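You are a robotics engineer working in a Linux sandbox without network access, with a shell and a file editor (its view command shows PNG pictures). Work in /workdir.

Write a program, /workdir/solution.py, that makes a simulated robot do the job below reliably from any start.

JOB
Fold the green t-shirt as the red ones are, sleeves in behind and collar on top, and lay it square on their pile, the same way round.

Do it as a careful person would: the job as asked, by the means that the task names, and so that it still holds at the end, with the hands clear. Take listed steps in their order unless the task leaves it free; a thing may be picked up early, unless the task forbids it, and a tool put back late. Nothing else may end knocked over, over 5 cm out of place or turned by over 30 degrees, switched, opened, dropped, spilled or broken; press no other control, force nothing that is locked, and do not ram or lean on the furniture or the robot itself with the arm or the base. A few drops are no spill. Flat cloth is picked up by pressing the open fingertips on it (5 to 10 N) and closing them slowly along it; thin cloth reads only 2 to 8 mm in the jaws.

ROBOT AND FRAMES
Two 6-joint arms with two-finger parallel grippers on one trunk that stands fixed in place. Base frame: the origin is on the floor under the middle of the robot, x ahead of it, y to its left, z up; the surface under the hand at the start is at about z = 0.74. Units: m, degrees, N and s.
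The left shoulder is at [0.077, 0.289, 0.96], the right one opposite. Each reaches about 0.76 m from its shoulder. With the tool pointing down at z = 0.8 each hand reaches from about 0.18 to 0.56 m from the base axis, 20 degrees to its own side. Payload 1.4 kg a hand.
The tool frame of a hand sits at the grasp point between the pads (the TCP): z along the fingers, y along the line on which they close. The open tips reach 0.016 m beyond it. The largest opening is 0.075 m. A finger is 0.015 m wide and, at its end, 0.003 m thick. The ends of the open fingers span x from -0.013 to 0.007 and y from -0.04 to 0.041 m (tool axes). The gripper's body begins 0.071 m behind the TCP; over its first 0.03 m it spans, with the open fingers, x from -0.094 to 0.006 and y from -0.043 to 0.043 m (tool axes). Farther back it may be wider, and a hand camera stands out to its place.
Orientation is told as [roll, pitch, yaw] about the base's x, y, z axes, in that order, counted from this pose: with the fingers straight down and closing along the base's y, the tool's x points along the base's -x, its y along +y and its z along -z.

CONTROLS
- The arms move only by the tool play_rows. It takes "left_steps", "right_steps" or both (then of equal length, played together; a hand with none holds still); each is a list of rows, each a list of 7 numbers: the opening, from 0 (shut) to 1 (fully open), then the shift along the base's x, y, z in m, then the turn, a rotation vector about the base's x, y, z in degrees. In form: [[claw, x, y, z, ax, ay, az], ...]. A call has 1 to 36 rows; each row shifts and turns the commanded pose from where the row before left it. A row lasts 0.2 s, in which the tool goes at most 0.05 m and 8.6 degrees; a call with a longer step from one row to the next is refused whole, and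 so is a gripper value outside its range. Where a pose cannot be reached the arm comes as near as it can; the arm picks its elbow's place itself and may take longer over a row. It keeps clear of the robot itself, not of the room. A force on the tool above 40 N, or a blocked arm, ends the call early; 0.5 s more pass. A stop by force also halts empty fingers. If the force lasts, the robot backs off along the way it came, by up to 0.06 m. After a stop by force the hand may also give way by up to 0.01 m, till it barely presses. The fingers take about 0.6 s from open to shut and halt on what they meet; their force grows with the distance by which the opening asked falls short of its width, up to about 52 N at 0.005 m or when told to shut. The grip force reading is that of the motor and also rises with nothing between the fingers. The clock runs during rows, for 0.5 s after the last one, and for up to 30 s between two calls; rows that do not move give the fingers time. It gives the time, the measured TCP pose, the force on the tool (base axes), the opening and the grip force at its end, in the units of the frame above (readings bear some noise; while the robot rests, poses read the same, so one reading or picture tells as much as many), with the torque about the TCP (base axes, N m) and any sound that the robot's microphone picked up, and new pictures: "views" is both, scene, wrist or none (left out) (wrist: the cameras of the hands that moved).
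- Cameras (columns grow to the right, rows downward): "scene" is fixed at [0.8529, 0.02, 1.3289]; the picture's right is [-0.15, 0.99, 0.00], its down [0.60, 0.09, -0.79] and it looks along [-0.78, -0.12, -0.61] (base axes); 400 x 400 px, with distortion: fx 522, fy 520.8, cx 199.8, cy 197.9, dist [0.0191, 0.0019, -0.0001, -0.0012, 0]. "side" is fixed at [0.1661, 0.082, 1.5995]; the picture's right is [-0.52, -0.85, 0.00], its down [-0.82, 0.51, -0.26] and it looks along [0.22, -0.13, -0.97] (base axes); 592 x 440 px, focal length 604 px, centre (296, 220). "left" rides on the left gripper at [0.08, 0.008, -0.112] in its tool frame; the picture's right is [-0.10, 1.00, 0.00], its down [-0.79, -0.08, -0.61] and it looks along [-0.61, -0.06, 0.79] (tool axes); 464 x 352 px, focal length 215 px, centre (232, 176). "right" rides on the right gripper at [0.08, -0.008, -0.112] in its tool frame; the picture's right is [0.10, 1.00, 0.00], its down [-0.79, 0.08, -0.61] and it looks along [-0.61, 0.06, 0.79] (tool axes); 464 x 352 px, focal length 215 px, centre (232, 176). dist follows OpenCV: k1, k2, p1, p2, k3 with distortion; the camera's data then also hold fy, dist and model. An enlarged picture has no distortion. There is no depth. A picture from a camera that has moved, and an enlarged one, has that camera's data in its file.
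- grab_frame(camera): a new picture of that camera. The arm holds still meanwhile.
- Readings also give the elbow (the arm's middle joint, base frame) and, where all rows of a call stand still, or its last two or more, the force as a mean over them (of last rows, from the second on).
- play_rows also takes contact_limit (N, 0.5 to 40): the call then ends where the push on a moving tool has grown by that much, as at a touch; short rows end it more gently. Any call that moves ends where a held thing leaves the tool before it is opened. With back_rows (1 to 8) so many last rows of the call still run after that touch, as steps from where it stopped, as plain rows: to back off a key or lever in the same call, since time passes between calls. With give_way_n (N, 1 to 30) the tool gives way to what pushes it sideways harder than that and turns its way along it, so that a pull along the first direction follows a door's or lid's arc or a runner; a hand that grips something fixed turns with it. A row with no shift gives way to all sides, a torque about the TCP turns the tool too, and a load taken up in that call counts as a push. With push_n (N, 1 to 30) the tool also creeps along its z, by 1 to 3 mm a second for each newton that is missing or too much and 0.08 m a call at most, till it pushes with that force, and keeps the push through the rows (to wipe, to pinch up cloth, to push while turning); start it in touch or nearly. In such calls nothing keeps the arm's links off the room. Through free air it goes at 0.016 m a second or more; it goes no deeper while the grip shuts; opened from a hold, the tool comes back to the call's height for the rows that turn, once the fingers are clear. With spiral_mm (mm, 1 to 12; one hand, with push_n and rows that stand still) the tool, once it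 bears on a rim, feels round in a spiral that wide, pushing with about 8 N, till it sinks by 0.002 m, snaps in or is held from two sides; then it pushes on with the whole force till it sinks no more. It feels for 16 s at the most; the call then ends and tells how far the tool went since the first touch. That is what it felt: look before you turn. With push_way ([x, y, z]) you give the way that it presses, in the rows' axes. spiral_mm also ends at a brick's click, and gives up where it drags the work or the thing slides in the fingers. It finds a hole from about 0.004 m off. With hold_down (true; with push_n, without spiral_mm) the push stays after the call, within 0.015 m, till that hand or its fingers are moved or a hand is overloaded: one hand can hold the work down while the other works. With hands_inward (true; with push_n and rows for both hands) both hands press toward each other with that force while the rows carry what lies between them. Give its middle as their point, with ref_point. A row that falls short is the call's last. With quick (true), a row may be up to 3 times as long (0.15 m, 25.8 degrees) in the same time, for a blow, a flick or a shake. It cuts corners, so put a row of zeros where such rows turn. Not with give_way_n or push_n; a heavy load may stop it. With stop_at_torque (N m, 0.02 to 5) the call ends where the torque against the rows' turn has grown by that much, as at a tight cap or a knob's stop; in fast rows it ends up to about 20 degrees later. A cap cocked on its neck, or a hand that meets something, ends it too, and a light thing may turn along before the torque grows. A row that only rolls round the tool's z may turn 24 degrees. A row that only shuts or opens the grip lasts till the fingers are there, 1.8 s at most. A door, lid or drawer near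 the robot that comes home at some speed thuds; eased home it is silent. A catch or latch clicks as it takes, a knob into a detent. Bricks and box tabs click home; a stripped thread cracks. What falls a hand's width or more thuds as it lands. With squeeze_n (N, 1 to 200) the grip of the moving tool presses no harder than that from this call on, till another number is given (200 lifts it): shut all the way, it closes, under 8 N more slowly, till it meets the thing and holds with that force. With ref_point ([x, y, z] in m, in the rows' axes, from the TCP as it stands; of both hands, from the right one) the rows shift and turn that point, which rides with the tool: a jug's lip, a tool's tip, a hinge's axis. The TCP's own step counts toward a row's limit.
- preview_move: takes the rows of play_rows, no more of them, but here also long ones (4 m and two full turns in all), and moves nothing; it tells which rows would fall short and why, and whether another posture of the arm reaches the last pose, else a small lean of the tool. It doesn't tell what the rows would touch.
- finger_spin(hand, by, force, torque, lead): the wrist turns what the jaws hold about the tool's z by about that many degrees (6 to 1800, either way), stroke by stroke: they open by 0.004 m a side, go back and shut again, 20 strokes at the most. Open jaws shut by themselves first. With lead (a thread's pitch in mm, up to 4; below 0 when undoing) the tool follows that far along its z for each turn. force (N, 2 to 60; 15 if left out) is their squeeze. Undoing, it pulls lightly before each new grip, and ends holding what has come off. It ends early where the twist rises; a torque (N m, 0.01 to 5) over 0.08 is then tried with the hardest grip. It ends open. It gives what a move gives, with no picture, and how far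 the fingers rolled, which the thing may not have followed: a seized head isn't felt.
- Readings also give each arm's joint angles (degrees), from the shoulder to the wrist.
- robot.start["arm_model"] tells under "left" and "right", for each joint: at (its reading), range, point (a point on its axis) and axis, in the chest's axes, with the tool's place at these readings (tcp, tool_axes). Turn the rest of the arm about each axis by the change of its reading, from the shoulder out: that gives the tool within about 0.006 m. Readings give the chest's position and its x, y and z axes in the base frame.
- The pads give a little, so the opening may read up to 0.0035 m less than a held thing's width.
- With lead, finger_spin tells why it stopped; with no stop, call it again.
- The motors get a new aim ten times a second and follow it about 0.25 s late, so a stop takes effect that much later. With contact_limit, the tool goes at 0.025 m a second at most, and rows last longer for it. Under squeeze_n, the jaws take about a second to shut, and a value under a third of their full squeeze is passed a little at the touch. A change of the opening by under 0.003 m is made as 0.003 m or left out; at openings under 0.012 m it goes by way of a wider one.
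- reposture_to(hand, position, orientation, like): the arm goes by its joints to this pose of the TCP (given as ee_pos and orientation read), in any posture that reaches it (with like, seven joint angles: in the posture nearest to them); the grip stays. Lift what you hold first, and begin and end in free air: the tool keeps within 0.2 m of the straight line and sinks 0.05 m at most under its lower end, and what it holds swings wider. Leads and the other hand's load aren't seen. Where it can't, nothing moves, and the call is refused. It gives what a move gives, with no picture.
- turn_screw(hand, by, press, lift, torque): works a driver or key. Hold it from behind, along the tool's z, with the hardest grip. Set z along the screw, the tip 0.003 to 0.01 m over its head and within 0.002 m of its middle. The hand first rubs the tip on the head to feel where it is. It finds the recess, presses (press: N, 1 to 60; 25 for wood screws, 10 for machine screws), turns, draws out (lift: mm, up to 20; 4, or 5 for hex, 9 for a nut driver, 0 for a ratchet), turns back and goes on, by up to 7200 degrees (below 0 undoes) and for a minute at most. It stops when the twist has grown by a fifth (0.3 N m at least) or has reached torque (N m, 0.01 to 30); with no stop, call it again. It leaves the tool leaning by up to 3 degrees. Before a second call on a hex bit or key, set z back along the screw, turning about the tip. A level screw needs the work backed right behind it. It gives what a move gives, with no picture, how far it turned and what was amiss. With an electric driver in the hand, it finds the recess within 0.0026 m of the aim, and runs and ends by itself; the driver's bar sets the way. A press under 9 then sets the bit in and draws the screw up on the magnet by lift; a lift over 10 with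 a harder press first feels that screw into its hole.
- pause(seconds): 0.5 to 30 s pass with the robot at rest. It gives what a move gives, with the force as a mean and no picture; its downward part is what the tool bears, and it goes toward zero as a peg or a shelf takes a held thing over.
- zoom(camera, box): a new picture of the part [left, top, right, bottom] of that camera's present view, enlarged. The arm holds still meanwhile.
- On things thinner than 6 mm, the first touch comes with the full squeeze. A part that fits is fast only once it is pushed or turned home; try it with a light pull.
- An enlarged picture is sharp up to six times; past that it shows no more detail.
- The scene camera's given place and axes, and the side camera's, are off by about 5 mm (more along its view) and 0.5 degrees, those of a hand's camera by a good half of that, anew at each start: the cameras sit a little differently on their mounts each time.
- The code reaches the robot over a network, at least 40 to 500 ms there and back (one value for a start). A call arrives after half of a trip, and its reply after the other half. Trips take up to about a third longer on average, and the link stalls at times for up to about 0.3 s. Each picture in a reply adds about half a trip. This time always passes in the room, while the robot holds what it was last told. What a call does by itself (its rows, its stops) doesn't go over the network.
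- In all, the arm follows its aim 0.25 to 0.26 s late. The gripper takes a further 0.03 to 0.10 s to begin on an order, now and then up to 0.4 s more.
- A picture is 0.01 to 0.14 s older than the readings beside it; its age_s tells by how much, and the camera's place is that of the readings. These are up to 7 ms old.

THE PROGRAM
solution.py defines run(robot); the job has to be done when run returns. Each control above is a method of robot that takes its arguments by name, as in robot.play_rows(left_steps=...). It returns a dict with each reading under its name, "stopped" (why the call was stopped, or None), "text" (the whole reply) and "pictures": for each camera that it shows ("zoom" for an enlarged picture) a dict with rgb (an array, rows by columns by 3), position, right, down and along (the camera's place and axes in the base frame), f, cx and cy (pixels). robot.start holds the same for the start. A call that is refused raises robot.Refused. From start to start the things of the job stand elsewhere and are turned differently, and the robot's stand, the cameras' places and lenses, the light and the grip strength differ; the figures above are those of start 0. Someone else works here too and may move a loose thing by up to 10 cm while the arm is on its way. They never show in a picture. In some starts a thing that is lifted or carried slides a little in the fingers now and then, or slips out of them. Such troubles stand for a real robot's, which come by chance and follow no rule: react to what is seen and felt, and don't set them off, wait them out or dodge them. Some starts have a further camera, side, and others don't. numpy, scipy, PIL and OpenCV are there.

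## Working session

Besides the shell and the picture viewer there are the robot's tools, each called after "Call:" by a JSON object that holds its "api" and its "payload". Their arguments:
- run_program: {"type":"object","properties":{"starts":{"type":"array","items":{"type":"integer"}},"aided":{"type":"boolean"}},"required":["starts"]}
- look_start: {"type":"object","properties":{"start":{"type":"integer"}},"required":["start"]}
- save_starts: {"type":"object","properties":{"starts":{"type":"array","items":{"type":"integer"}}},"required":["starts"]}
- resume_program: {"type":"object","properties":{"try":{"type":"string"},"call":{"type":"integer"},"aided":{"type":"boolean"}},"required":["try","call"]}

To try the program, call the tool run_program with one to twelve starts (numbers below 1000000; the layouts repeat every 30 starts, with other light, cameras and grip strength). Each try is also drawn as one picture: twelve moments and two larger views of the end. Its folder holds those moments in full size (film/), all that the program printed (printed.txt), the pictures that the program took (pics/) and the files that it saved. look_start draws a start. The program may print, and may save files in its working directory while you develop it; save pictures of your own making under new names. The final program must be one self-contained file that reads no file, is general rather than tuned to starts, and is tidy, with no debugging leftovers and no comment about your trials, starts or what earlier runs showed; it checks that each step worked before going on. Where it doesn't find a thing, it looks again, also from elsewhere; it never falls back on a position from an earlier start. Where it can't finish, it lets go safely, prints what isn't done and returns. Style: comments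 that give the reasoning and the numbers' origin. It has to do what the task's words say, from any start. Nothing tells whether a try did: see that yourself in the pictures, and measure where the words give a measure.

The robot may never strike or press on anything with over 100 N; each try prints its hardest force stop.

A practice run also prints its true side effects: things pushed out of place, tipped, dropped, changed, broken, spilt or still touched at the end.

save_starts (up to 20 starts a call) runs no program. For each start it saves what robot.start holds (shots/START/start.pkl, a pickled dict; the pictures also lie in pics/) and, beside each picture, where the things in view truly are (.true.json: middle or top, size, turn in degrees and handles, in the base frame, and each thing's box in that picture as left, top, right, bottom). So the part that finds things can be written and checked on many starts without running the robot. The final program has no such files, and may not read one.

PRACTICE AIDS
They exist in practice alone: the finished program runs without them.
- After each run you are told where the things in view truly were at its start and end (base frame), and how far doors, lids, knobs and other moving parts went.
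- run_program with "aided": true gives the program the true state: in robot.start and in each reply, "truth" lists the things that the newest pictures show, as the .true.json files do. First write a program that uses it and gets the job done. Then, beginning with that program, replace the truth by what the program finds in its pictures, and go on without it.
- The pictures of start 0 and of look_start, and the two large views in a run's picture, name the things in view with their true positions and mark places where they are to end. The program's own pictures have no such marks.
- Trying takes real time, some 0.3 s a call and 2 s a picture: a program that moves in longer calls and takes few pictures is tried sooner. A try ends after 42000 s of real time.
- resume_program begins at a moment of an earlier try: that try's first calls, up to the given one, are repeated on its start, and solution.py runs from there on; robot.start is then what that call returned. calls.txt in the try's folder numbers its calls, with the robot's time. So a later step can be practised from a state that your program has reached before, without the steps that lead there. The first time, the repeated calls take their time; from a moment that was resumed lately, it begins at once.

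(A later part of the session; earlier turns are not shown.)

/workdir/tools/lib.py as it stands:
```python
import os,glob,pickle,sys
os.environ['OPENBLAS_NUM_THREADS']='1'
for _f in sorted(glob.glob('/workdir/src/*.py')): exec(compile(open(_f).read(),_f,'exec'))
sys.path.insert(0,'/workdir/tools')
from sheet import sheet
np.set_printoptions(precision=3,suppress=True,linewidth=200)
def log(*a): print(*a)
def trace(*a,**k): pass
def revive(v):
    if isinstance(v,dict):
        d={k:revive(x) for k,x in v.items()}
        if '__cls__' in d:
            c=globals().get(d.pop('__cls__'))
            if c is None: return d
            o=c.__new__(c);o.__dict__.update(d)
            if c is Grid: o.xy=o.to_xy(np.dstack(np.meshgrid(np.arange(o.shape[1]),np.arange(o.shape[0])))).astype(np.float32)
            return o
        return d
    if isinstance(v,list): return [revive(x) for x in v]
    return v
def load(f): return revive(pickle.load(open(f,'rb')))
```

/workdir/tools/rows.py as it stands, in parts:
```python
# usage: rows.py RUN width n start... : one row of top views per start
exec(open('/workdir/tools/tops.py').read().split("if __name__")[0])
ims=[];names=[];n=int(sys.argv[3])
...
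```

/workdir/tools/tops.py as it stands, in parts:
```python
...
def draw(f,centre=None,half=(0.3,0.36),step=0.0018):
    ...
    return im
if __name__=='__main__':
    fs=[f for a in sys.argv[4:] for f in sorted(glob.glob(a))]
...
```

View /workdir/v/a.png

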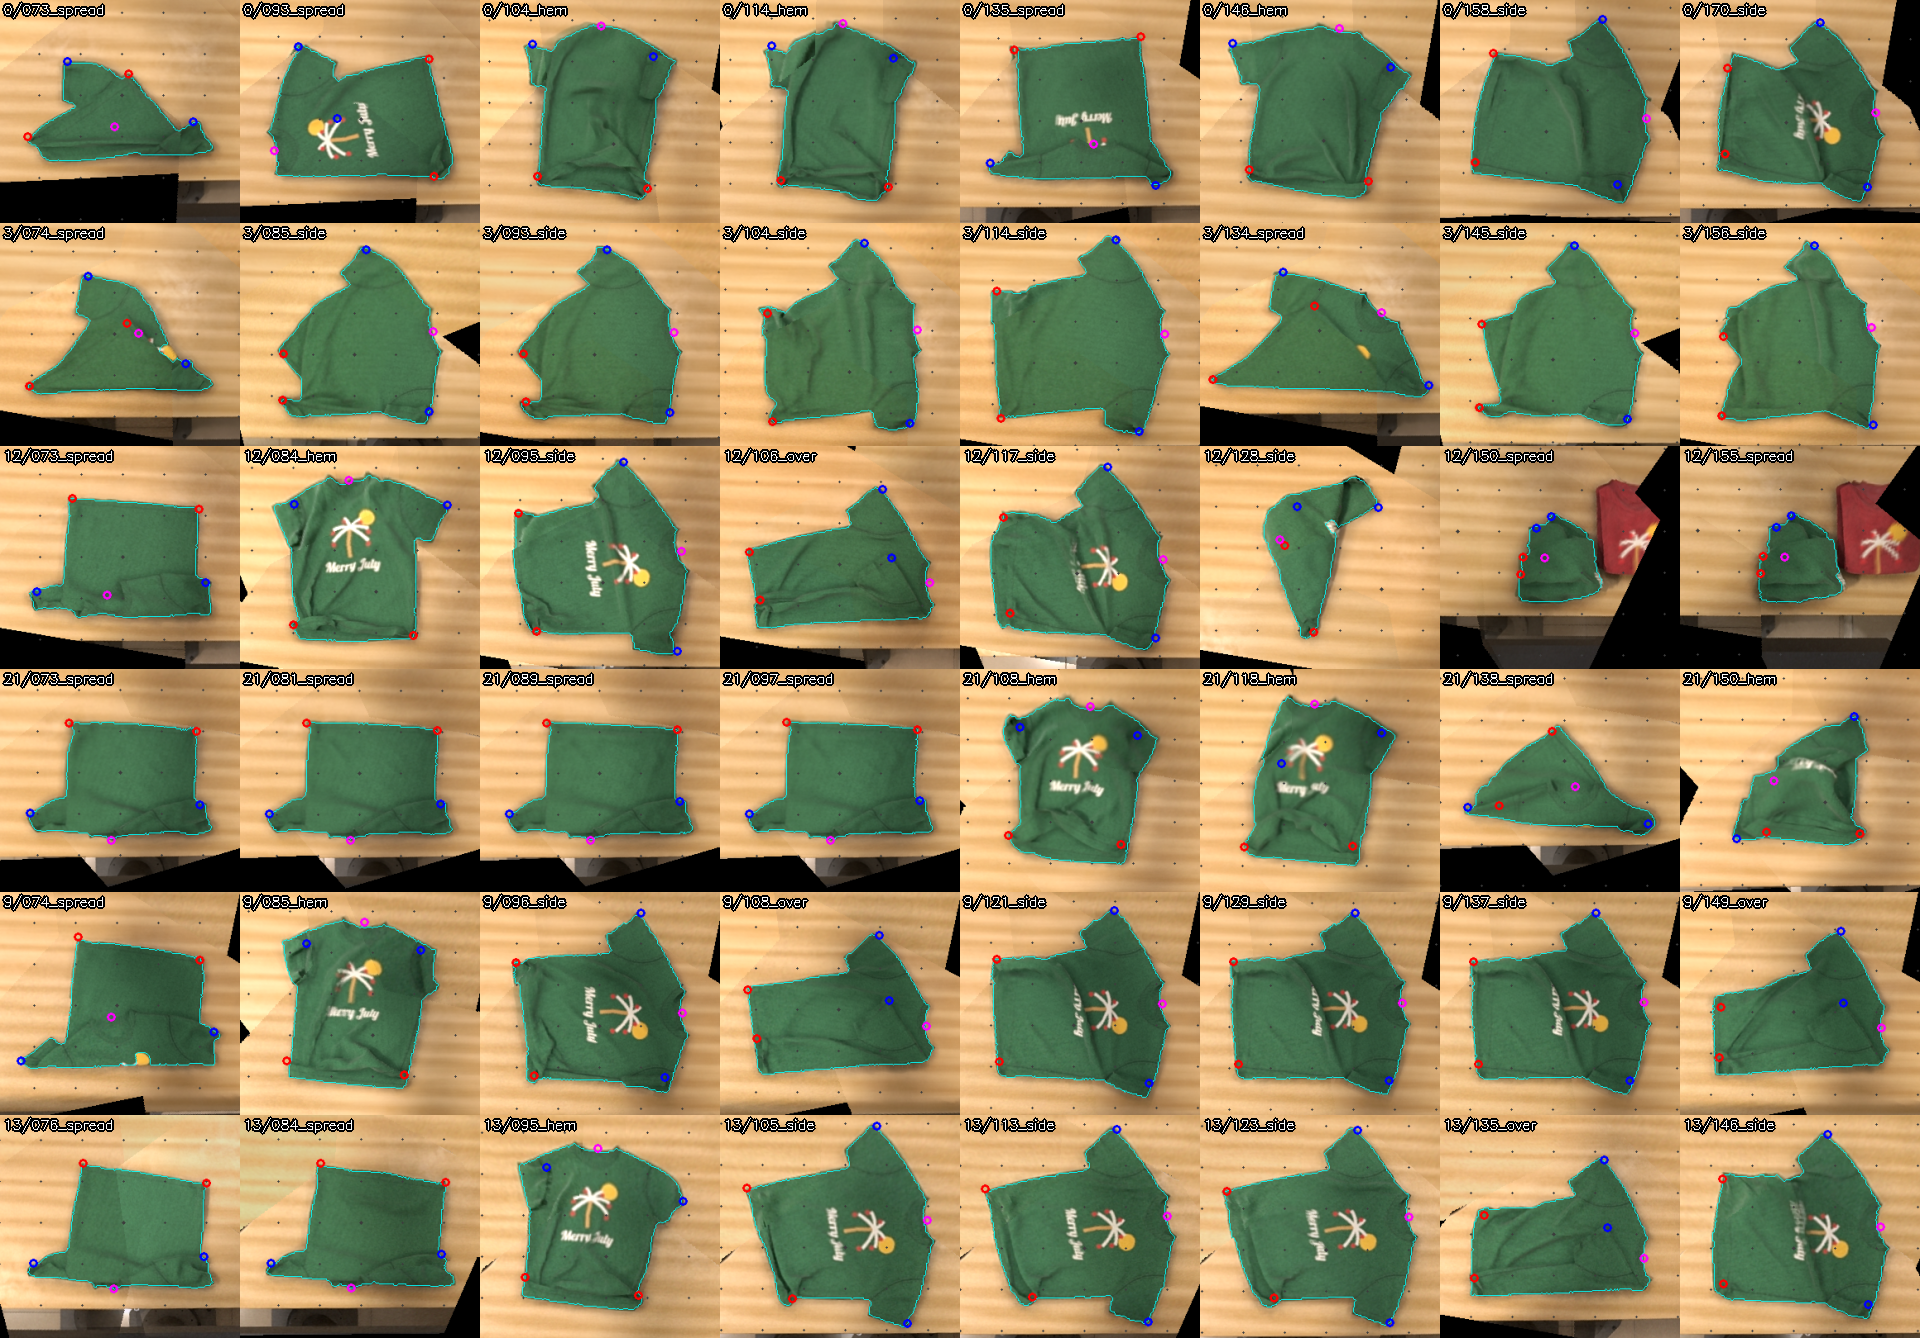

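```bash
cd /workdir; grep -v "^   T" runs/018_start5/log.txt | sed 's/array//g; s/np.float64//g' | cut -c1-150 | sed -n '55,230p' | grep -v grab_frame | cut -c1-120
```

```text
50 [53.1|162] play_rows l2:[0.398 0.215 0.834] F[6.9, -2.0, -1.2] w0.0304 r2:[ 0.581 -0.434  0.831] F[4.3, -1.6, 1.0] w0
   # variant {'lead': 0.065, 'hem': (0.016, 0.55), 'slack': {'left': 0.025, 'right': 0.045}, 'neck': 0.015, 'rise': 0.7,
51 [55.3|167] play_rows l7:[0.319 0.043 1.147] F[-1.3, 1.1, -1.6] w0.0304 r7:[ 0.435 -0.192  1.19 ] F[-1.7, 0.4, -0.7] w
   # after_start 2 0.0339
   # lie 0.27 49 0.034
54 [58.5|175] play_rows l7:[0.245 0.455 1.038] F[-1.8, -0.8, -2.0] w0.0304 r7:[ 0.452 -0.297  0.832] F[0.9, 0.4, 2.6] w0
   # hover {'right': (([-0.002, -0.008]), (0.045898671258278845))} {'right': ([-0.002, -0.002, -0.001])}
56 [62.7|287] play_rows r15:[ 0.451 -0.307  0.754] F[-4.1, 1.3, 9.2] w0.0029
   # pinched {'right': (([ 0.452, -0.308,  0.742]), ([ 0.448, -0.308]), -93, 0.0, 0.0029)}
57 [65.8|411] play_rows r11:[0.514 0.101 1.26 ] F[-9.7, -7.6, -10.9] w0.0026
58 [68.7|522] play_rows r11:[ 0.3   -0.27   0.849] F[2.5, 1.8, 1.5] w0.0026
59 [71.0|598] play_rows l7:[0.478 0.151 1.231] F[-2.5, -0.2, -2.1] w0.0304
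61 [72.9|661] play_rows l4:[ 0.4   -0.028  1.126] F[0.7, -0.3, 1.1] w0.0304
   # trail 2 0.0479
63 [76.1|763] play_rows l9:[0.441 0.075 0.838] F[-0.1, 0.2, -0.2] w0.0304
   # hover {'left': (([-0.002, -0.002]), (0.041222721221948366))} {'left': ([-0.001,  0.   , -0.003])}
65 [80.3|903] play_rows l15:[0.443 0.071 0.757] F[0.4, -1.3, 8.5] w0.0032
   # pinched {'left': (([0.444, 0.065, 0.742]), ([0.439, 0.068]), -104, 0.0, 0.0032)}
66 [83.2|1004] play_rows l10:[0.642 0.209 1.116] F[12.3, -3.9, 6.6] w0.0032 r10:[ 0.649 -0.203  1.106] F[6.1, 0.1, 3.5] 
   # stretch 0.404 0.402 [0.0032, 0.0026]
67 [84.3|1039] play_rows l1:[0.643 0.22  1.113] F[-11.9, 2.7, -7.0] w0.0032 r1:[ 0.647 -0.211  1.107] F[-12.0, 1.3, -7.2
   # stretch 0.434 0.419 [0.0032, 0.0026]
68 [85.5|1071] play_rows l1:[0.644 0.227 1.111] F[-8.4, -0.8, -5.6] w0.0032 r1:[ 0.647 -0.219  1.107] F[-12.9, -0.1, -8.
   # stretch 0.464 0.434 [0.0032, 0.0026]
69 [88.9|1167] play_rows l13:[0.273 0.214 0.763] F[1.8, -0.4, 0.2] w0.0032 r13:[ 0.274 -0.212  0.76 ] F[1.7, -0.1, 1.9] 
70 [91.1|1218] play_rows l7:[0.253 0.218 0.872] F[0.6, 1.4, -3.0] w0.0302 r7:[ 0.256 -0.214  0.868] F[0.2, -0.6, -1.8] w
71 [93.1|1222] play_rows l6:[0.342 0.032 1.194] F[-2.5, 6.9, -9.1] w0.0302 r6:[ 0.41  -0.153  1.229] F[-6.9, 2.6, -6.1] 
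   # after_spread 2 0.0956
   # lie 0.7 173 0.096
   # lane [0.298 0.05 ] -7.0 0.48
74 [97.5|1233] play_rows l11:[0.528 0.086 0.842] F[8.7, -3.4, 1.1] w0.0302 r11:[ 0.494 -0.188  0.836] F[4.6, 1.1, 0.4] w
   # hover {'left': (([0.004, 0.002]), (0.03174574641672079)), 'right': (([0.002, 0.004]), (0.05019739421854208))} {'lef
77 [102.1|1317] play_rows l15:[0.533 0.088 0.757] F[2.3, -1.0, 8.3] w0.0026 r15:[ 0.498 -0.183  0.756] F[-0.5, -0.5, 9.2
   # pinched {'left': (([0.532, 0.087, 0.74 ]), ([0.531, 0.087]), 49, 0.0, 0.0026), 'right': (([ 0.499, -0.182,  0.743])
78 [105.2|1403] play_rows l11:[0.768 0.138 1.199] F[13.7, -4.0, 2.1] w0.0026 r11:[ 0.743 -0.15   1.188] F[-0.9, 0.3, -0.
   # stretch 0.285 0.279 [0.0026, 0.0012]
79 [106.5|1432] play_rows l1:[0.771 0.145 1.19 ] F[-15.5, -0.2, -3.6] w0.0026 r1:[ 0.742 -0.157  1.182] F[-4.3, 0.4, -2.
   # stretch 0.315 0.296 [0.0026, 0.0012]
80 [107.4|1454] play_rows l1:[0.771 0.149 1.189] F[9.2, -3.5, 1.5] w0.0026 r1:[ 0.74  -0.164  1.18 ] F[-13.4, 0.5, -7.2]
   # stretch 0.345 0.305 [0.0026, 0.0012]
81 [111.8|1561] play_rows l17:[0.323 0.194 0.765] F[-4.1, 0.8, 1.7] w0.0023 r17:[ 0.284 -0.097  0.76 ] F[1.7, 1.4, 1.0] 
82 [114.0|1607] play_rows l7:[0.304 0.202 0.873] F[0.7, -0.4, -2.3] w0.0304 r7:[ 0.266 -0.102  0.867] F[-0.6, -0.3, -3.5
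83 [116.0|1612] play_rows l6:[0.369 0.255 1.232] F[-1.7, -1.2, -1.1] w0.0304 r6:[ 0.372 -0.066  1.188] F[6.8, 0.7, 6.4] 
86 [118.6|1619] play_rows l4:[0.501 0.071 1.223] F[0.5, 0.2, -0.8] w0.0304 r4:[ 0.585 -0.19   1.119] F[-10.6, 0.5, -6.6]
   # after_hem 4 0.1326
   # lie 1.14 1 0.133
   # side -1 [ 0.284 -0.078] [ 0.622 -0.166]
   # lane [0.27 0.  ] 0 0.48
89 [122.5|1629] play_rows l9:[ 0.297 -0.069  0.839] F[0.9, -0.7, 1.1] w0.0304 r9:[ 0.609 -0.162  0.837] F[4.4, -0.2, 0.5
   # hover {'left': (([-0.002, -0.004]), (0.028455770437257666)), 'right': (([-0., -0.]), (0.03077275859714923))} {'left
92 [127.1|1706] play_rows l15:[ 0.295 -0.073  0.76 ] F[-2.9, 4.1, 10.5] w0.0023 r15:[ 0.606 -0.16   0.754] F[-6.8, -0.5,
   # pinched {'left': (([ 0.296, -0.069,  0.743]), ([ 0.298, -0.069]), 40, 0.0, 0.0023), 'right': (([ 0.609, -0.148,  0.
93 [130.7|1798] play_rows l13:[0.727 0.17  1.175] F[11.6, -4.1, 5.3] w0.002 r13:[ 0.737 -0.164  1.213] F[-9.4, -1.0, -4.
   # stretch 0.34 0.325 [0.002, 0.0026]
94 [131.8|1822] play_rows l1:[0.729 0.177 1.164] F[6.9, -3.2, 4.0] w0.002 r1:[ 0.738 -0.171  1.205] F[-14.1, -0.7, -7.2]
   # stretch 0.37 0.339 [0.002, 0.0026]
95 [136.0|1942] play_rows l17:[0.3   0.163 0.762] F[4.7, -2.1, -1.4] w0.002 r17:[ 0.242 -0.163  0.763] F[-0.4, -0.8, 3.9
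96 [138.3|1998] play_rows l7:[0.285 0.166 0.872] F[0.4, 0.3, -1.5] w0.0299 r7:[ 0.224 -0.17   0.868] F[0.6, -0.1, -1.8] 
97 [141.1|2004] play_rows l9:[0.368 0.254 1.231] F[3.3, 2.9, 4.9] w0.0299 r9:[ 0.391 -0.076  1.113] F[-0.3, -0.9, -2.0] 
   # after_side 2 0.1363
   # lie 0.87 -88 0.136
   # turn_over? 0.0057 [0.97, 0.88] 0.321 {'left': ([0.527, 0.171]), 'right': ([ 0.555, -0.148])}
   # lane [0.275 0.   ] 0 0.39
100 [144.6|2013] play_rows l7:[0.523 0.174 0.834] F[-11.4, 2.4, -1.0] w0.0409 r7:[ 0.551 -0.158  0.836] F[-9.4, -2.9, -1
   # hover {'left': (([ 0.002, -0.004]), (0.02615581299942349)), 'right': (([-0., -0.]), (0.02306008199167109))} {'left'
103 [149.2|2127] play_rows l15:[0.528 0.168 0.756] F[-4.7, 1.4, 8.5] w0.0038 r15:[ 0.552 -0.158  0.758] F[5.9, 0.5, 9.7]
   # pinched {'left': (([0.53 , 0.166, 0.74 ]), ([0.529, 0.167]), 2, 0.0, 0.0038), 'right': (([ 0.553, -0.149,  0.744]),
104 [151.6|2211] play_rows l8:[0.649 0.187 1.107] F[-10.1, 0.7, -6.9] w0.0035 r8:[ 0.651 -0.185  1.101] F[5.6, 2.9, 2.0]
   # stretch 0.36 0.357 [0.0035, 0.0026]
105 [152.7|2241] play_rows l1:[0.647 0.193 1.115] F[-11.8, 1.3, -7.5] w0.0035 r1:[ 0.651 -0.193  1.101] F[1.0, 2.3, -1.1
   # stretch 0.39 0.37 [0.0035, 0.0026]
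106 [153.6|2269] play_rows l1:[0.647 0.199 1.111] F[-2.1, -4.1, -1.4] w0.0038 r1:[ 0.65  -0.197  1.104] F[-13.6, -1.0, -
   # stretch 0.42 0.382 [0.0038, 0.0026]
107 [157.0|2378] play_rows l13:[0.278 0.184 0.764] F[4.7, -1.5, -1.9] w0.0035 r13:[ 0.28  -0.191  0.762] F[3.1, 1.8, 0.1
108 [159.1|2432] play_rows l7:[0.259 0.189 0.872] F[0.5, 0.8, -2.9] w0.0415 r7:[ 0.26  -0.197  0.87 ] F[1.0, -1.2, -3.1]
109 [161.4|2437] play_rows l6:[0.41  0.152 1.233] F[-6.9, -2.1, -8.8] w0.0296 r6:[ 0.391 -0.077  1.113] F[0.2, -0.2, 1.0
   # after_over 2 0.1016
   # lie 0.86 -82 0.102
   # near fold -0.059 -0.088 rough 0.0006 print 0.0
112 [165.6|2446] play_rows l10:[0.442 0.199 0.837] F[4.9, -1.7, 0.1] w0.0296 r10:[ 0.555 -0.096  0.838] F[-11.3, -6.0, -
   # hover {'left': (([-0.   , -0.002]), (0.030186589895409954)), 'right': (([ 0.004, -0.   ]), (0.030835837750856854))}
115 [170.2|2518] play_rows l15:[0.439 0.198 0.755] F[0.5, 0.1, 10.0] w0.002 r15:[ 0.562 -0.096  0.758] F[2.7, 1.2, 8.9] 
   # pinched {'left': (([0.439, 0.192, 0.741]), ([0.443, 0.192]), -82, 0.0, 0.002), 'right': (([ 0.567, -0.094,  0.744])
116 [173.5|2609] play_rows l12:[0.441 0.202 0.761] F[-1.1, 0.3, 0.9] w0.002 r12:[ 0.388 -0.111  0.763] F[1.1, 1.5, 1.9] 
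   # folded {'left': (([0.446, 0.197, 0.748]), ([0.45 , 0.198]), 0.002), 'right': (([ 0.394, -0.107,  0.753]), ([ 0.386,
119 [176.5|2685] play_rows l7:[0.412 0.201 0.873] F[0.0, 0.6, -4.5] w0.0302 r7:[ 0.353 -0.115  0.867] F[2.2, 1.0, -2.4] 
120 [179.3|2691] play_rows l10:[0.412 0.151 1.23 ] F[-1.6, -0.3, -2.6] w0.0302 r10:[ 0.412 -0.15   1.225] F[-1.4, 1.9, -
   # after_strip 2 0.0777
   # box [ 0.354 -0.008] -88.3 [0.421 0.181] out 0.016 in 0.017
   # widths [0.193, 0.186, 0.18, 0.176, 0.174]
123 [184.6|2702] play_rows l18:[ 0.274 -0.206  0.846] F[0.5, 0.4, 0.5] w0.0342 r18:[ 0.425 -0.205  0.835] F[1.6, 0.0, 2.
   # hover {'left': (([-0.004, -0.008]), (0.03442854959173447)), 'right': (([-0.002, -0.004]), (0.028946710025505085))} 
126 [189.2|2776] play_rows l15:[ 0.276 -0.215  0.764] F[1.7, -2.1, 9.4] w0.0029 r15:[ 0.417 -0.21   0.755] F[-2.3, 0.0, 
   # pinched {'left': (([ 0.282, -0.223,  0.749]), ([ 0.276, -0.222]), -88, 30.0, 0.0029), 'right': (([ 0.419, -0.197,  
127 [192.3|2852] play_rows l12:[ 0.273 -0.012  0.922] F[3.7, -3.2, 0.0] w0.0029 r12:[ 0.413 -0.025  0.903] F[-7.2, -3.6,
130 [196.1|2936] play_rows l11:[0.274 0.195 0.781] F[-0.6, -0.3, 4.5] w0.0029 r11:[0.412 0.163 0.779] F[-10.6, -12.0, 1.
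   # folded {'left': (([0.275, 0.182, 0.769]), ([0.268, 0.193]), 0.0029), 'right': (([0.407, 0.177, 0.769]), ([0.417, 0.
135 [199.9|3056] play_rows l7:[0.26  0.23  0.886] F[-1.0, -1.5, -3.7] w0.0339 r7:[0.416 0.192 0.88 ] F[10.5, 10.9, 0.2] 
136 [202.7|3070] play_rows l10:[0.406 0.127 1.195] F[-1.7, 0.2, -2.7] w0.0299 r10:[ 0.384 -0.081  1.161] F[-0.3, -0.8, 0
   # after_half 2 0.0446
   # box [0.353 0.143] -94.8 [0.224 0.2  ] out 0.014 in 0.037
   # widths [0.161, 0.201, 0.203, 0.205, 0.204]
139 [205.7|3079] play_rows r7:[ 0.438 -0.555  1.188] F[-2.6, 0.4, -3.0] w0.0302
141 [207.4|3083] play_rows r3:[ 0.435 -0.409  1.186] F[1.1, -0.2, 1.7] w0.0302
   # pile {'centre': ([ 0.359, -0.58 ]), 'yaw': 0.0, 'size': ([0.21, 0.18])}
   # tow 0.24 46 1.03
143 [210.3|3090] play_rows l8:[0.244 0.453 1.039] F[1.4, 0.8, 1.7] w0.0299 r8:[0.418 0.039 0.837] F[-6.4, -7.0, -0.5] w0
   # hover {'right': (([0.002, 0.006]), (0.026862144004321187))} {'right': ([0.004, 0.001, 0.002])}
145 [214.4|3166] play_rows r15:[0.418 0.046 0.761] F[2.3, 1.7, 8.6] w0.0078
   # pinched {'right': (([0.419, 0.052, 0.747]), ([0.423, 0.047]), 36, 7.0, 0.0078)}
146 [221.1|3346] play_rows r29:[ 0.579 -0.453  0.774] F[14.2, -3.9, -1.4] w0.0072
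147 [223.3|3407] play_rows l7:[ 0.291 -0.042  0.944] F[-6.0, 6.8, -2.9] w0.0299
151 [226.6|3501] play_rows r7:[ 0.446 -0.499  0.818] F[10.9, -5.1, -2.1] w0.0072
155 [229.8|3595] play_rows r5:[ 0.357 -0.573  0.817] F[-5.1, 5.8, -0.3] w0.0072
159 [232.7|3698] play_rows r5:[ 0.27  -0.647  0.811] F[5.8, -5.6, 0.8] w0.0072
   # carried [ 0.274 -0.654  0.797] [ 0.269 -0.658] 0.0072
163 [236.1|3804] play_rows r7:[ 0.253 -0.658  0.914] F[-0.7, 3.3, -2.4] w0.0452
164 [238.2|3808] play_rows r7:[ 0.289 -0.616  1.185] F[-0.5, 3.0, -4.7] w0.0302
166 [240.0|3812] play_rows r3:[ 0.43 -0.57  1.19] F[-0.9, 1.7, -0.9] w0.0302
   # end 2 0.0404
   # box [ 0.358 -0.573] 3.2 [0.214 0.188] out 0.01 in 0.011
```

```bash
cd /workdir; for s in 0 3 12 15 21 24 1 9 5 4 8 13; do d=runs/018_start$s; echo "$s $(grep -E '^[0-9]+ \[' $d/log.txt | tail -1 | cut -d' ' -f1-2) first $(stat -c %y $d/tr_*_room.pkl | cut -c12-19) last $(stat -c %y $d/log.txt | cut -c12-19)"; done; ls runs/018_start5 | head -70; cat runs/018_start5/printed.txt | head -30
```

```text
0 191 [283.1|4380] first 05:31:57 last 06:43:22
3 185 [308.1|4807] first 05:30:16 last 06:48:24
12 199 [309.3|4584] first 05:30:18 last 06:44:39
15 182 [0.0|3731] first 05:32:00 last 06:32:23
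21 207 [295.3|4589] first 05:31:25 last 06:46:29
24 177 [0.0|4038] first 05:30:41 last 06:35:37
1 169 [0.0|3957] first 05:32:28 last 06:36:17
9 226 [0.0|4450] first 05:29:54 last 06:42:23
5 170 [0.0|3820] first 05:30:26 last 06:31:55
4 142 [0.0|3059] first 05:30:23 last 06:19:17
8 183 [0.0|3715] first 05:31:50 last 06:32:02
13 215 [0.0|4253] first 05:31:54 last 06:41:04
calls.txt
film
film.png
log.txt
pics
printed.txt
s_116_fold_scene.jpg
s_117_fold_side.jpg
s_127_foldmid_scene.jpg
s_128_foldmid_side.jpg
s_130_fold_scene.jpg
s_131_fold_side.jpg
s_132_fold_left.jpg
s_133_fold_right.jpg
s_147_tow_side.jpg
s_148_tow_left.jpg
s_149_tow_right.jpg
s_151_tow_side.jpg
s_152_tow_left.jpg
s_153_tow_right.jpg
s_155_tow_side.jpg
s_156_tow_left.jpg
s_157_tow_right.jpg
s_159_tow_side.jpg
s_160_tow_left.jpg
s_161_tow_right.jpg
s_168_end_side.jpg
s_169_end_right.jpg
solution.py
tr_046_room.pkl
tr_053_after_start.pkl
tr_055_hover.pkl
tr_062_trail.pkl
tr_064_hover.pkl
tr_073_after_spread.pkl
tr_076_hover.pkl
tr_088_after_hem.pkl
tr_091_hover.pkl
tr_099_after_side.pkl
tr_102_hover.pkl
tr_111_after_over.pkl
tr_114_hover.pkl
tr_122_after_strip.pkl
tr_125_hover.pkl
tr_138_after_half.pkl
tr_142_pile.pkl
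tr_144_hover.pkl
tr_167_end.pkl
```

```bash
cd /workdir; for s in 0 3 12 24; do grep -E "STOPPED" runs/018_start$s/log.txt | cut -c1-400; done; for s in 1 4 5 8 9 12 13 15 24 0; do echo == $s; grep -A12 -E "# turn_over\?" runs/018_start$s/log.txt | grep -E "# (pinched|turn_over|hover)" | sed 's/array//g; s/np.float64//g' | cut -c1-200 | grep -v hover; grep -E "near fold" runs/018_start$s/log.txt;  grep variant runs/018_start$s/log.txt | cut -c1-70; done
```

```text
189 [278.9|4320] play_rows l17:[0.541 0.189 0.938] F[-6.4, 1.0, -1.3] w0.0 r17:[ 0.502 -0.181  0.986] F[-4.9, -1.2, -2.7] w0.0026 |!! stopped in row 9 (left hand): the held thing left the tool; the commanded pose is now the measured one STOPPED
97 [140.5|2419] play_rows l15:[0.268 0.139 0.767] F[1.2, -1.2, 1.0] w0.0073 r15:[ 0.253 -0.167  0.762] F[0.1, 0.4, 1.0] w0.0057 |!! stopped in row 12 (right hand): the held thing left the tool; the commanded pose is now the measured one STOPPED
122 [181.2|2780] play_rows l13:[0.346 0.155 0.862] F[0.6, 0.9, -0.1] w0.0024 r13:[ 0.301 -0.155  0.871] F[0.6, -0.3, 0.0] w0.0 |!! stopped in row 3 (right hand): the held thing left the tool; the commanded pose is now the measured one STOPPED
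166 [269.4|4009] play_rows r9:[ 0.373 -0.501  1.013] F[-1.0, 1.0, -0.7] w0.0299 |!! the right forearm leant on something, up to 28 N:  |!! stopped in row 5 (right hand): the arm was blocked (forearm on something outside); the commanded pose is now the measured one STOPPED
== 1
   # turn_over? 0.005 [0.94, 0.91] 0.343 {'left': ([0.511, 0.193]), 'right': ([ 0.547, -0.147])}
   # pinched {'left': (([0.513, 0.194, 0.74 ]), ([0.511, 0.195]), 4, 0.0, 0.003), 'right': (([ 0.545, -0.147,  0.741]), ([ 0.547, -0.147]), 98, 0.0, 0.003)}
   # near fold -0.065 -0.084 rough 0.0016 print 0.0
   # variant {'lead': 0.065, 'hem': (0.012, 0.45), 'slack': {'left': 0
== 4
   # turn_over? 0.0066 [0.98, 0.9] 0.362 {'left': ([0.496, 0.176]), 'right': ([ 0.54 , -0.184])}
   # pinched {'left': (([0.497, 0.173, 0.741]), ([0.496, 0.178]), 7, 0.0, 0.0044), 'right': (([ 0.539, -0.183,  0.741]), ([ 0.54 , -0.186]), 97, 0.0, 0.003)}
   # near fold -0.07 -0.091 rough 0.0009 print 0.0
   # variant {'lead': 0.025, 'hem': (0.016, 0.55), 'slack': {'left': 0
== 5
   # turn_over? 0.0057 [0.97, 0.88] 0.321 {'left': ([0.527, 0.171]), 'right': ([ 0.555, -0.148])}
   # pinched {'left': (([0.53 , 0.166, 0.74 ]), ([0.529, 0.167]), 2, 0.0, 0.0038), 'right': (([ 0.553, -0.149,  0.744]), ([ 0.555, -0.148]), 86, 9.0, 0.0026)}
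   # near fold -0.059 -0.088 rough 0.0006 print 0.0
   # variant {'lead': 0.065, 'hem': (0.016, 0.55), 'slack': {'left': 0
== 8
   # turn_over? 0.0064 [0.95, 0.9] 0.357 {'left': ([0.49, 0.17]), 'right': ([ 0.53 , -0.185])}
   # pinched {'left': (([0.49 , 0.168, 0.741]), ([0.49 , 0.172]), 6, 0.0, 0.0019), 'right': (([ 0.528, -0.184,  0.742]), ([ 0.53 , -0.183]), 98, 0.0, 0.0028)}
   # turn_over? 0.0065 [0.93, 0.93] 0.359 {'left': ([0.493, 0.17 ]), 'right': ([ 0.53 , -0.187])}
   # pinched {'left': (([0.494, 0.17 , 0.74 ]), ([0.493, 0.172]), 5, 0.0, 0.0019), 'right': (([ 0.526, -0.186,  0.742]), ([ 0.528, -0.187]), 98, 0.0, 0.0028)}
   # turn_over? 0.0066 [0.92, 0.93] 0.359 {'left': ([0.494, 0.17 ]), 'right': ([ 0.533, -0.187])}
   # pinched {'left': (([0.495, 0.169, 0.741]), ([0.494, 0.172]), 5, 0.0, 0.0022), 'right': (([ 0.527, -0.188,  0.741]), ([ 0.529, -0.187]), 98, 0.0, 0.0037)}
   # near fold -0.077 -0.091 rough 0.0012 print 0.0
   # variant {'lead': 0.065, 'hem': (0.012, 0.45), 'slack': {'left': 0
== 9
   # turn_over? 0.0065 [0.91, 0.96] 0.342 {'left': ([0.492, 0.184]), 'right': ([ 0.52 , -0.157])}
   # pinched {'left': (([0.502, 0.181, 0.74 ]), ([0.502, 0.182]), 8, 0.0, 0.0027), 'right': (([ 0.52 , -0.156,  0.742]), ([ 0.52 , -0.157]), 94, 0.0, 0.003)}
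   # turn_over? 0.0051 [0.93, 0.93] 0.351 {'left': ([0.496, 0.182]), 'right': ([ 0.538, -0.167])}
   # pinched {'left': (([0.502, 0.176, 0.74 ]), ([0.502, 0.178]), 3, 0.0, 0.0023), 'right': (([ 0.537, -0.166,  0.741]), ([ 0.538, -0.167]), 97, 0.0, 0.003)}
   # turn_over? 0.0051 [0.93, 0.96] 0.354 {'left': ([0.497, 0.182]), 'right': ([ 0.538, -0.17 ])}
   # pinched {'left': (([0.5  , 0.175, 0.74 ]), ([0.499, 0.178]), 3, 0.0, 0.0021), 'right': (([ 0.538, -0.171,  0.742]), ([ 0.538, -0.17 ]), 98, 0.0, 0.0032)}
   # turn_over? 0.0053 [0.93, 0.96] 0.355 {'left': ([0.497, 0.182]), 'right': ([ 0.539, -0.17 ])}
   # pinched {'left': (([0.5  , 0.177, 0.74 ]), ([0.499, 0.178]), 3, 0.0, 0.0022), 'right': (([ 0.539, -0.17 ,  0.741]), ([ 0.541, -0.17 ]), 98, 0.0, 0.003)}
   # turn_over? 0.0045 [0.79, 0.9] 0.308 {'left': ([0.506, 0.158]), 'right': ([ 0.533, -0.148])}
   # pinched {'left': (([0.507, 0.153, 0.74 ]), ([0.506, 0.156]), -9, 0.0, 0.0031), 'right': (([ 0.528, -0.143,  0.741]), ([ 0.529, -0.144]), 102, 0.0, 0.0027)}
   # near fold -0.057 -0.085 rough 0.0012 print 0.0
   # near fold -0.042 -0.095 rough 0.0008 print 0.0
   # near fold -0.103 -0.076 rough 0.0029 print 0.0
   # variant {'lead': 0.025, 'hem': (0.012, 0.45), 'slack': {'left': 0
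== 12
   # turn_over? 0.005 [0.83, 0.94] 0.33 {'left': ([0.502, 0.199]), 'right': ([ 0.557, -0.126])}
   # pinched {'left': (([0.503, 0.2  , 0.741]), ([0.502, 0.201]), 4, 0.0, 0.0027), 'right': (([ 0.556, -0.124,  0.742]), ([ 0.555, -0.124]), 87, 8.0, 0.0032)}
   # turn_over? 0.0044 [0.66, 0.91] 0.34 {'left': ([0.48, 0.19]), 'right': ([ 0.52 , -0.148])}
   # pinched {'left': (([0.286, 0.163, 0.743]), ([0.288, 0.168]), -38, 0.0, 0.0024), 'right': (([ 0.24 , -0.16 ,  0.744]), ([ 0.239, -0.161]), 64, 0.0, 0.0065)}
   # near fold -0.045 -0.088 rough 0.0011 print 0.0
   # variant {'lead': 0.065, 'hem': (0.012, 0.45), 'slack': {'left': 0
== 13
   # turn_over? 0.006 [0.92, 0.93] 0.36 {'left': ([0.478, 0.206]), 'right': ([ 0.55 , -0.146])}
   # pinched {'left': (([0.48 , 0.203, 0.741]), ([0.478, 0.206]), 17, 0.0, 0.0019), 'right': (([ 0.549, -0.147,  0.739]), ([ 0.55 , -0.146]), -82, 0.0, 0.0036)}
   # turn_over? 0.0056 [0.94, 0.96] 0.367 {'left': ([0.48 , 0.213]), 'right': ([ 0.552, -0.147])}
   # pinched {'left': (([0.482, 0.21 , 0.741]), ([0.48 , 0.213]), 13, 0.0, 0.0021), 'right': (([ 0.552, -0.146,  0.742]), ([ 0.552, -0.147]), 86, 10.0, 0.0036)}
   # turn_over? 0.0058 [0.92, 0.95] 0.374 {'left': ([0.481, 0.222]), 'right': ([ 0.557, -0.144])}
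   # pinched {'left': (([0.484, 0.216, 0.741]), ([0.483, 0.218]), 14, 0.0, 0.0021), 'right': (([ 0.554, -0.145,  0.742]), ([ 0.555, -0.146]), 86, 13.0, 0.0036)}
   # turn_over? 0.005 [0.87, 0.91] 0.325 {'left': ([0.517, 0.168]), 'right': ([ 0.538, -0.156])}
   # pinched {'left': (([0.516, 0.167, 0.74 ]), ([0.517, 0.17 ]), -7, 0.0, 0.0027), 'right': (([ 0.537, -0.153,  0.74 ]), ([ 0.538, -0.156]), 99, 0.0, 0.0027)}
   # near fold -0.058 -0.077 rough 0.0008 print 0.0
   # near fold -0.063 -0.096 rough 0.0023 print 0.0
   # variant {'lead': 0.025, 'hem': (0.012, 0.45), 'slack': {'left': 0
== 15
   # turn_over? 0.0056 [0.91, 0.84] 0.312 {'left': ([0.485, 0.212]), 'right': ([ 0.567, -0.089])}
   # pinched {'left': (([0.488, 0.208, 0.741]), ([0.485, 0.21 ]), 15, 0.0, 0.0035), 'right': (([ 0.564, -0.09 ,  0.744]), ([ 0.567, -0.087]), 95, 23.0, 0.0028)}
   # near fold -0.054 -0.08 rough 0.0012 print 0.0
   # near fold -0.058 -0.079 rough 0.0008 print 0.0
   # near fold -0.058 -0.079 rough 0.001 print 0.0
   # variant {'lead': 0.025, 'hem': (0.012, 0.45), 'slack': {'left': 0
== 24
   # turn_over? 0.0067 [0.94, 0.94] 0.337 {'left': ([0.472, 0.198]), 'right': ([ 0.572, -0.124])}
   # pinched {'left': (([0.473, 0.193, 0.742]), ([0.472, 0.196]), 14, 0.0, 0.0032), 'right': (([ 0.573, -0.124,  0.745]), ([ 0.572, -0.124]), 92, 29.0, 0.0032)}
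   # near fold -0.072 -0.091 rough 0.0009 print 0.0
   # variant {'lead': 0.025, 'hem': (0.016, 0.55), 'slack': {'left': 0
== 0
   # turn_over? 0.0043 [0.81, 0.9] 0.291 {'left': ([0.494, 0.127]), 'right': ([ 0.506, -0.164])}
   # pinched {'left': (([0.494, 0.122, 0.741]), ([0.494, 0.127]), -11, 0.0, 0.004), 'right': (([ 0.506, -0.164,  0.741]), ([ 0.508, -0.166]), 100, 0.0, 0.0038)}
   # near fold -0.054 -0.088 rough 0.0073 print 0.0
   # variant {'lead': 0.065, 'hem': (0.016, 0.55), 'slack': {'left': 0
```

```bash
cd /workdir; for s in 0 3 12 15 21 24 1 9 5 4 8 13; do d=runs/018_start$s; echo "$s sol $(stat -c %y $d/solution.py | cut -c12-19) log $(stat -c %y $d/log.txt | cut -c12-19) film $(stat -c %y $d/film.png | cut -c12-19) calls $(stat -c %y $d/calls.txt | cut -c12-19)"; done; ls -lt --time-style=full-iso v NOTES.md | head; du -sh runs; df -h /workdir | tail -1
```

```text
0 sol 05:30:21 log 06:43:22 film 00:00:00 calls 00:00:00
3 sol 05:28:16 log 06:48:24 film 00:00:00 calls 00:00:00
12 sol 05:28:15 log 06:44:39 film 00:00:00 calls 00:00:00
15 sol 05:30:10 log 06:32:23 film 00:00:00 calls 00:00:00
21 sol 05:29:59 log 06:46:29 film 00:00:00 calls 00:00:00
24 sol 05:28:18 log 06:35:37 film 00:00:00 calls 00:00:00
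1 sol 05:30:19 log 06:36:17 film 00:00:00 calls 00:00:00
9 sol 05:28:13 log 06:42:23 film 00:00:00 calls 00:00:00
5 sol 05:28:14 log 06:31:55 film 00:00:00 calls 00:00:00
4 sol 05:28:16 log 06:19:17 film 00:00:00 calls 00:00:00
8 sol 05:30:06 log 06:32:02 film 00:00:00 calls 00:00:00
13 sol 05:30:09 log 06:41:04 film 00:00:00 calls 00:00:00
-rw-r--r-- 1 agent agent 6695 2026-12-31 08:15:05.020270566 +0000 NOTES.md

v:
total 7732
-rw-r--r-- 1 agent agent 3252169 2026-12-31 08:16:16.648267349 +0000 a.png
-rw-r--r-- 1 agent agent 2096087 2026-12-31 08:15:21.300269835 +0000 b.png
-rw-r--r-- 1 agent agent  674315 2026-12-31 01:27:45.073368137 +0000 a.jpg
-rw-r--r-- 1 agent agent  399757 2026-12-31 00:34:24.725511861 +0000 b.jpg
-rw-r--r-- 1 agent agent  710845 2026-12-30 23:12:01.397733860 +0000 scene.jpg
-rw-r--r-- 1 agent agent  776303 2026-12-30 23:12:00.909733882 +0000 side.jpg
3.6G	runs
/dev/vda        252G  5.3G   76G   7% /
```

```bash
cd /workdir; for r in 009 010 012 013 014 015 016 017 018; do ls -d runs/${r}_* >/dev/null 2>&1 || continue; echo "$r n=$(ls -d runs/${r}_* | wc -l) first $(stat -c %y runs/${r}_*/solution.py | sort | head -1 | cut -c9-19) lastlog $(stat -c %y runs/${r}_*/log.txt | sort | tail -1 | cut -c9-19) filmchange $(stat -c %z runs/${r}_*/film.png | sort | sed -n '1p;$p' | cut -c9-19 | tr '\n' ' ')"; done; for s in 0 3 12 15 21 24 1 9 5 4 8 13; do d=runs/018_start$s; echo "$s log $(stat -c %z $d/log.txt | cut -c12-19) film $(stat -c %z $d/film.png | cut -c12-19)"; done
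```

```text
009 n=12 first 31 00:01:57 lastlog 31 00:32:36 filmchange 31 00:13:07 31 00:32:51 
010 n=12 first 31 00:40:22 lastlog 31 01:09:13 filmchange 31 00:56:08 31 01:09:28 
012 n=12 first 31 01:47:00 lastlog 31 02:40:04 filmchange 31 02:04:05 31 02:40:39 
013 n=12 first 31 03:06:59 lastlog 31 03:07:35 filmchange 31 03:07:18 31 03:07:44 
014 n=1 first 31 03:08:33 lastlog 31 03:11:12 filmchange 31 03:11:22 31 03:11:22 
015 n=12 first 31 03:12:37 lastlog 31 04:49:35 filmchange 31 04:01:21 31 04:50:18 
016 n=1 first 31 05:17:16 lastlog 31 05:17:46 filmchange 31 05:17:56 31 05:17:56 
017 n=1 first 31 05:18:21 lastlog 31 05:18:53 filmchange 31 05:19:00 31 05:19:00 
018 n=12 first 31 05:28:13 lastlog 31 06:48:24 filmchange 31 06:19:49 31 06:48:59 
0 log 06:43:22 film 06:44:07
3 log 06:48:24 film 06:48:59
12 log 06:44:39 film 06:45:18
15 log 06:32:23 film 06:32:55
21 log 06:46:29 film 06:47:07
24 log 06:35:37 film 06:36:15
1 log 06:36:17 film 06:36:49
9 log 06:42:23 film 06:43:09
5 log 06:31:55 film 06:32:29
4 log 06:19:17 film 06:19:49
8 log 06:32:02 film 06:32:36
13 log 06:41:04 film 06:41:43
```

```bash
cd /workdir; cat > tools/last.py <<'EOF'
# usage: last.py RUN width tags(comma) start... : for each start the last trace of each tag, one column per start
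exec(open('/workdir/tools/tops.py').read().split("if __name__")[0])
ims=[];names=[];starts=sys.argv[4:]
for tag in sys.argv[3].split(','):
    for s in starts:
        fs=sorted(glob.glob(f'/workdir/runs/{sys.argv[1]}_start{s}/tr_*_{tag}.pkl'))
        half={'end':(0.17,0.17),'after_half':(0.17,0.17),'after_pile':(0.17,0.17),'after_strip':(0.14,0.25)}.get(tag,(0.25,0.27))
        if fs: im=draw(fs[-1],None,half,0.0012);names.append(fs[-1].split('start')[1].replace('tr_','').replace('after_','')[:-4])
        else: im=np.zeros((int(half[0]*2/0.0012),int(half[1]*2/0.0012),3),np.uint8);names.append('')
        w=int(sys.argv[2]);im=cv2.resize(im,(w,int(w*half[0]/half[1])),interpolation=cv2.INTER_AREA)
        cv2.putText(im,names[-1],(2,12),0,0.42,(0,0,0),3);cv2.putText(im,names[-1],(2,12),0,0.42,(255,255,255),1);ims.append(im)
n=len(starts)
cv2.imwrite('/workdir/v/a.png',np.vstack([np.hstack(ims[k:k+n]) for k in range(0,len(ims),n)]))
EOF
python3 tools/last.py 018 250 after_side,after_over,after_strip,after_half,end 15 5 13 4 8 9 24 1
```

```text
(no output)
```

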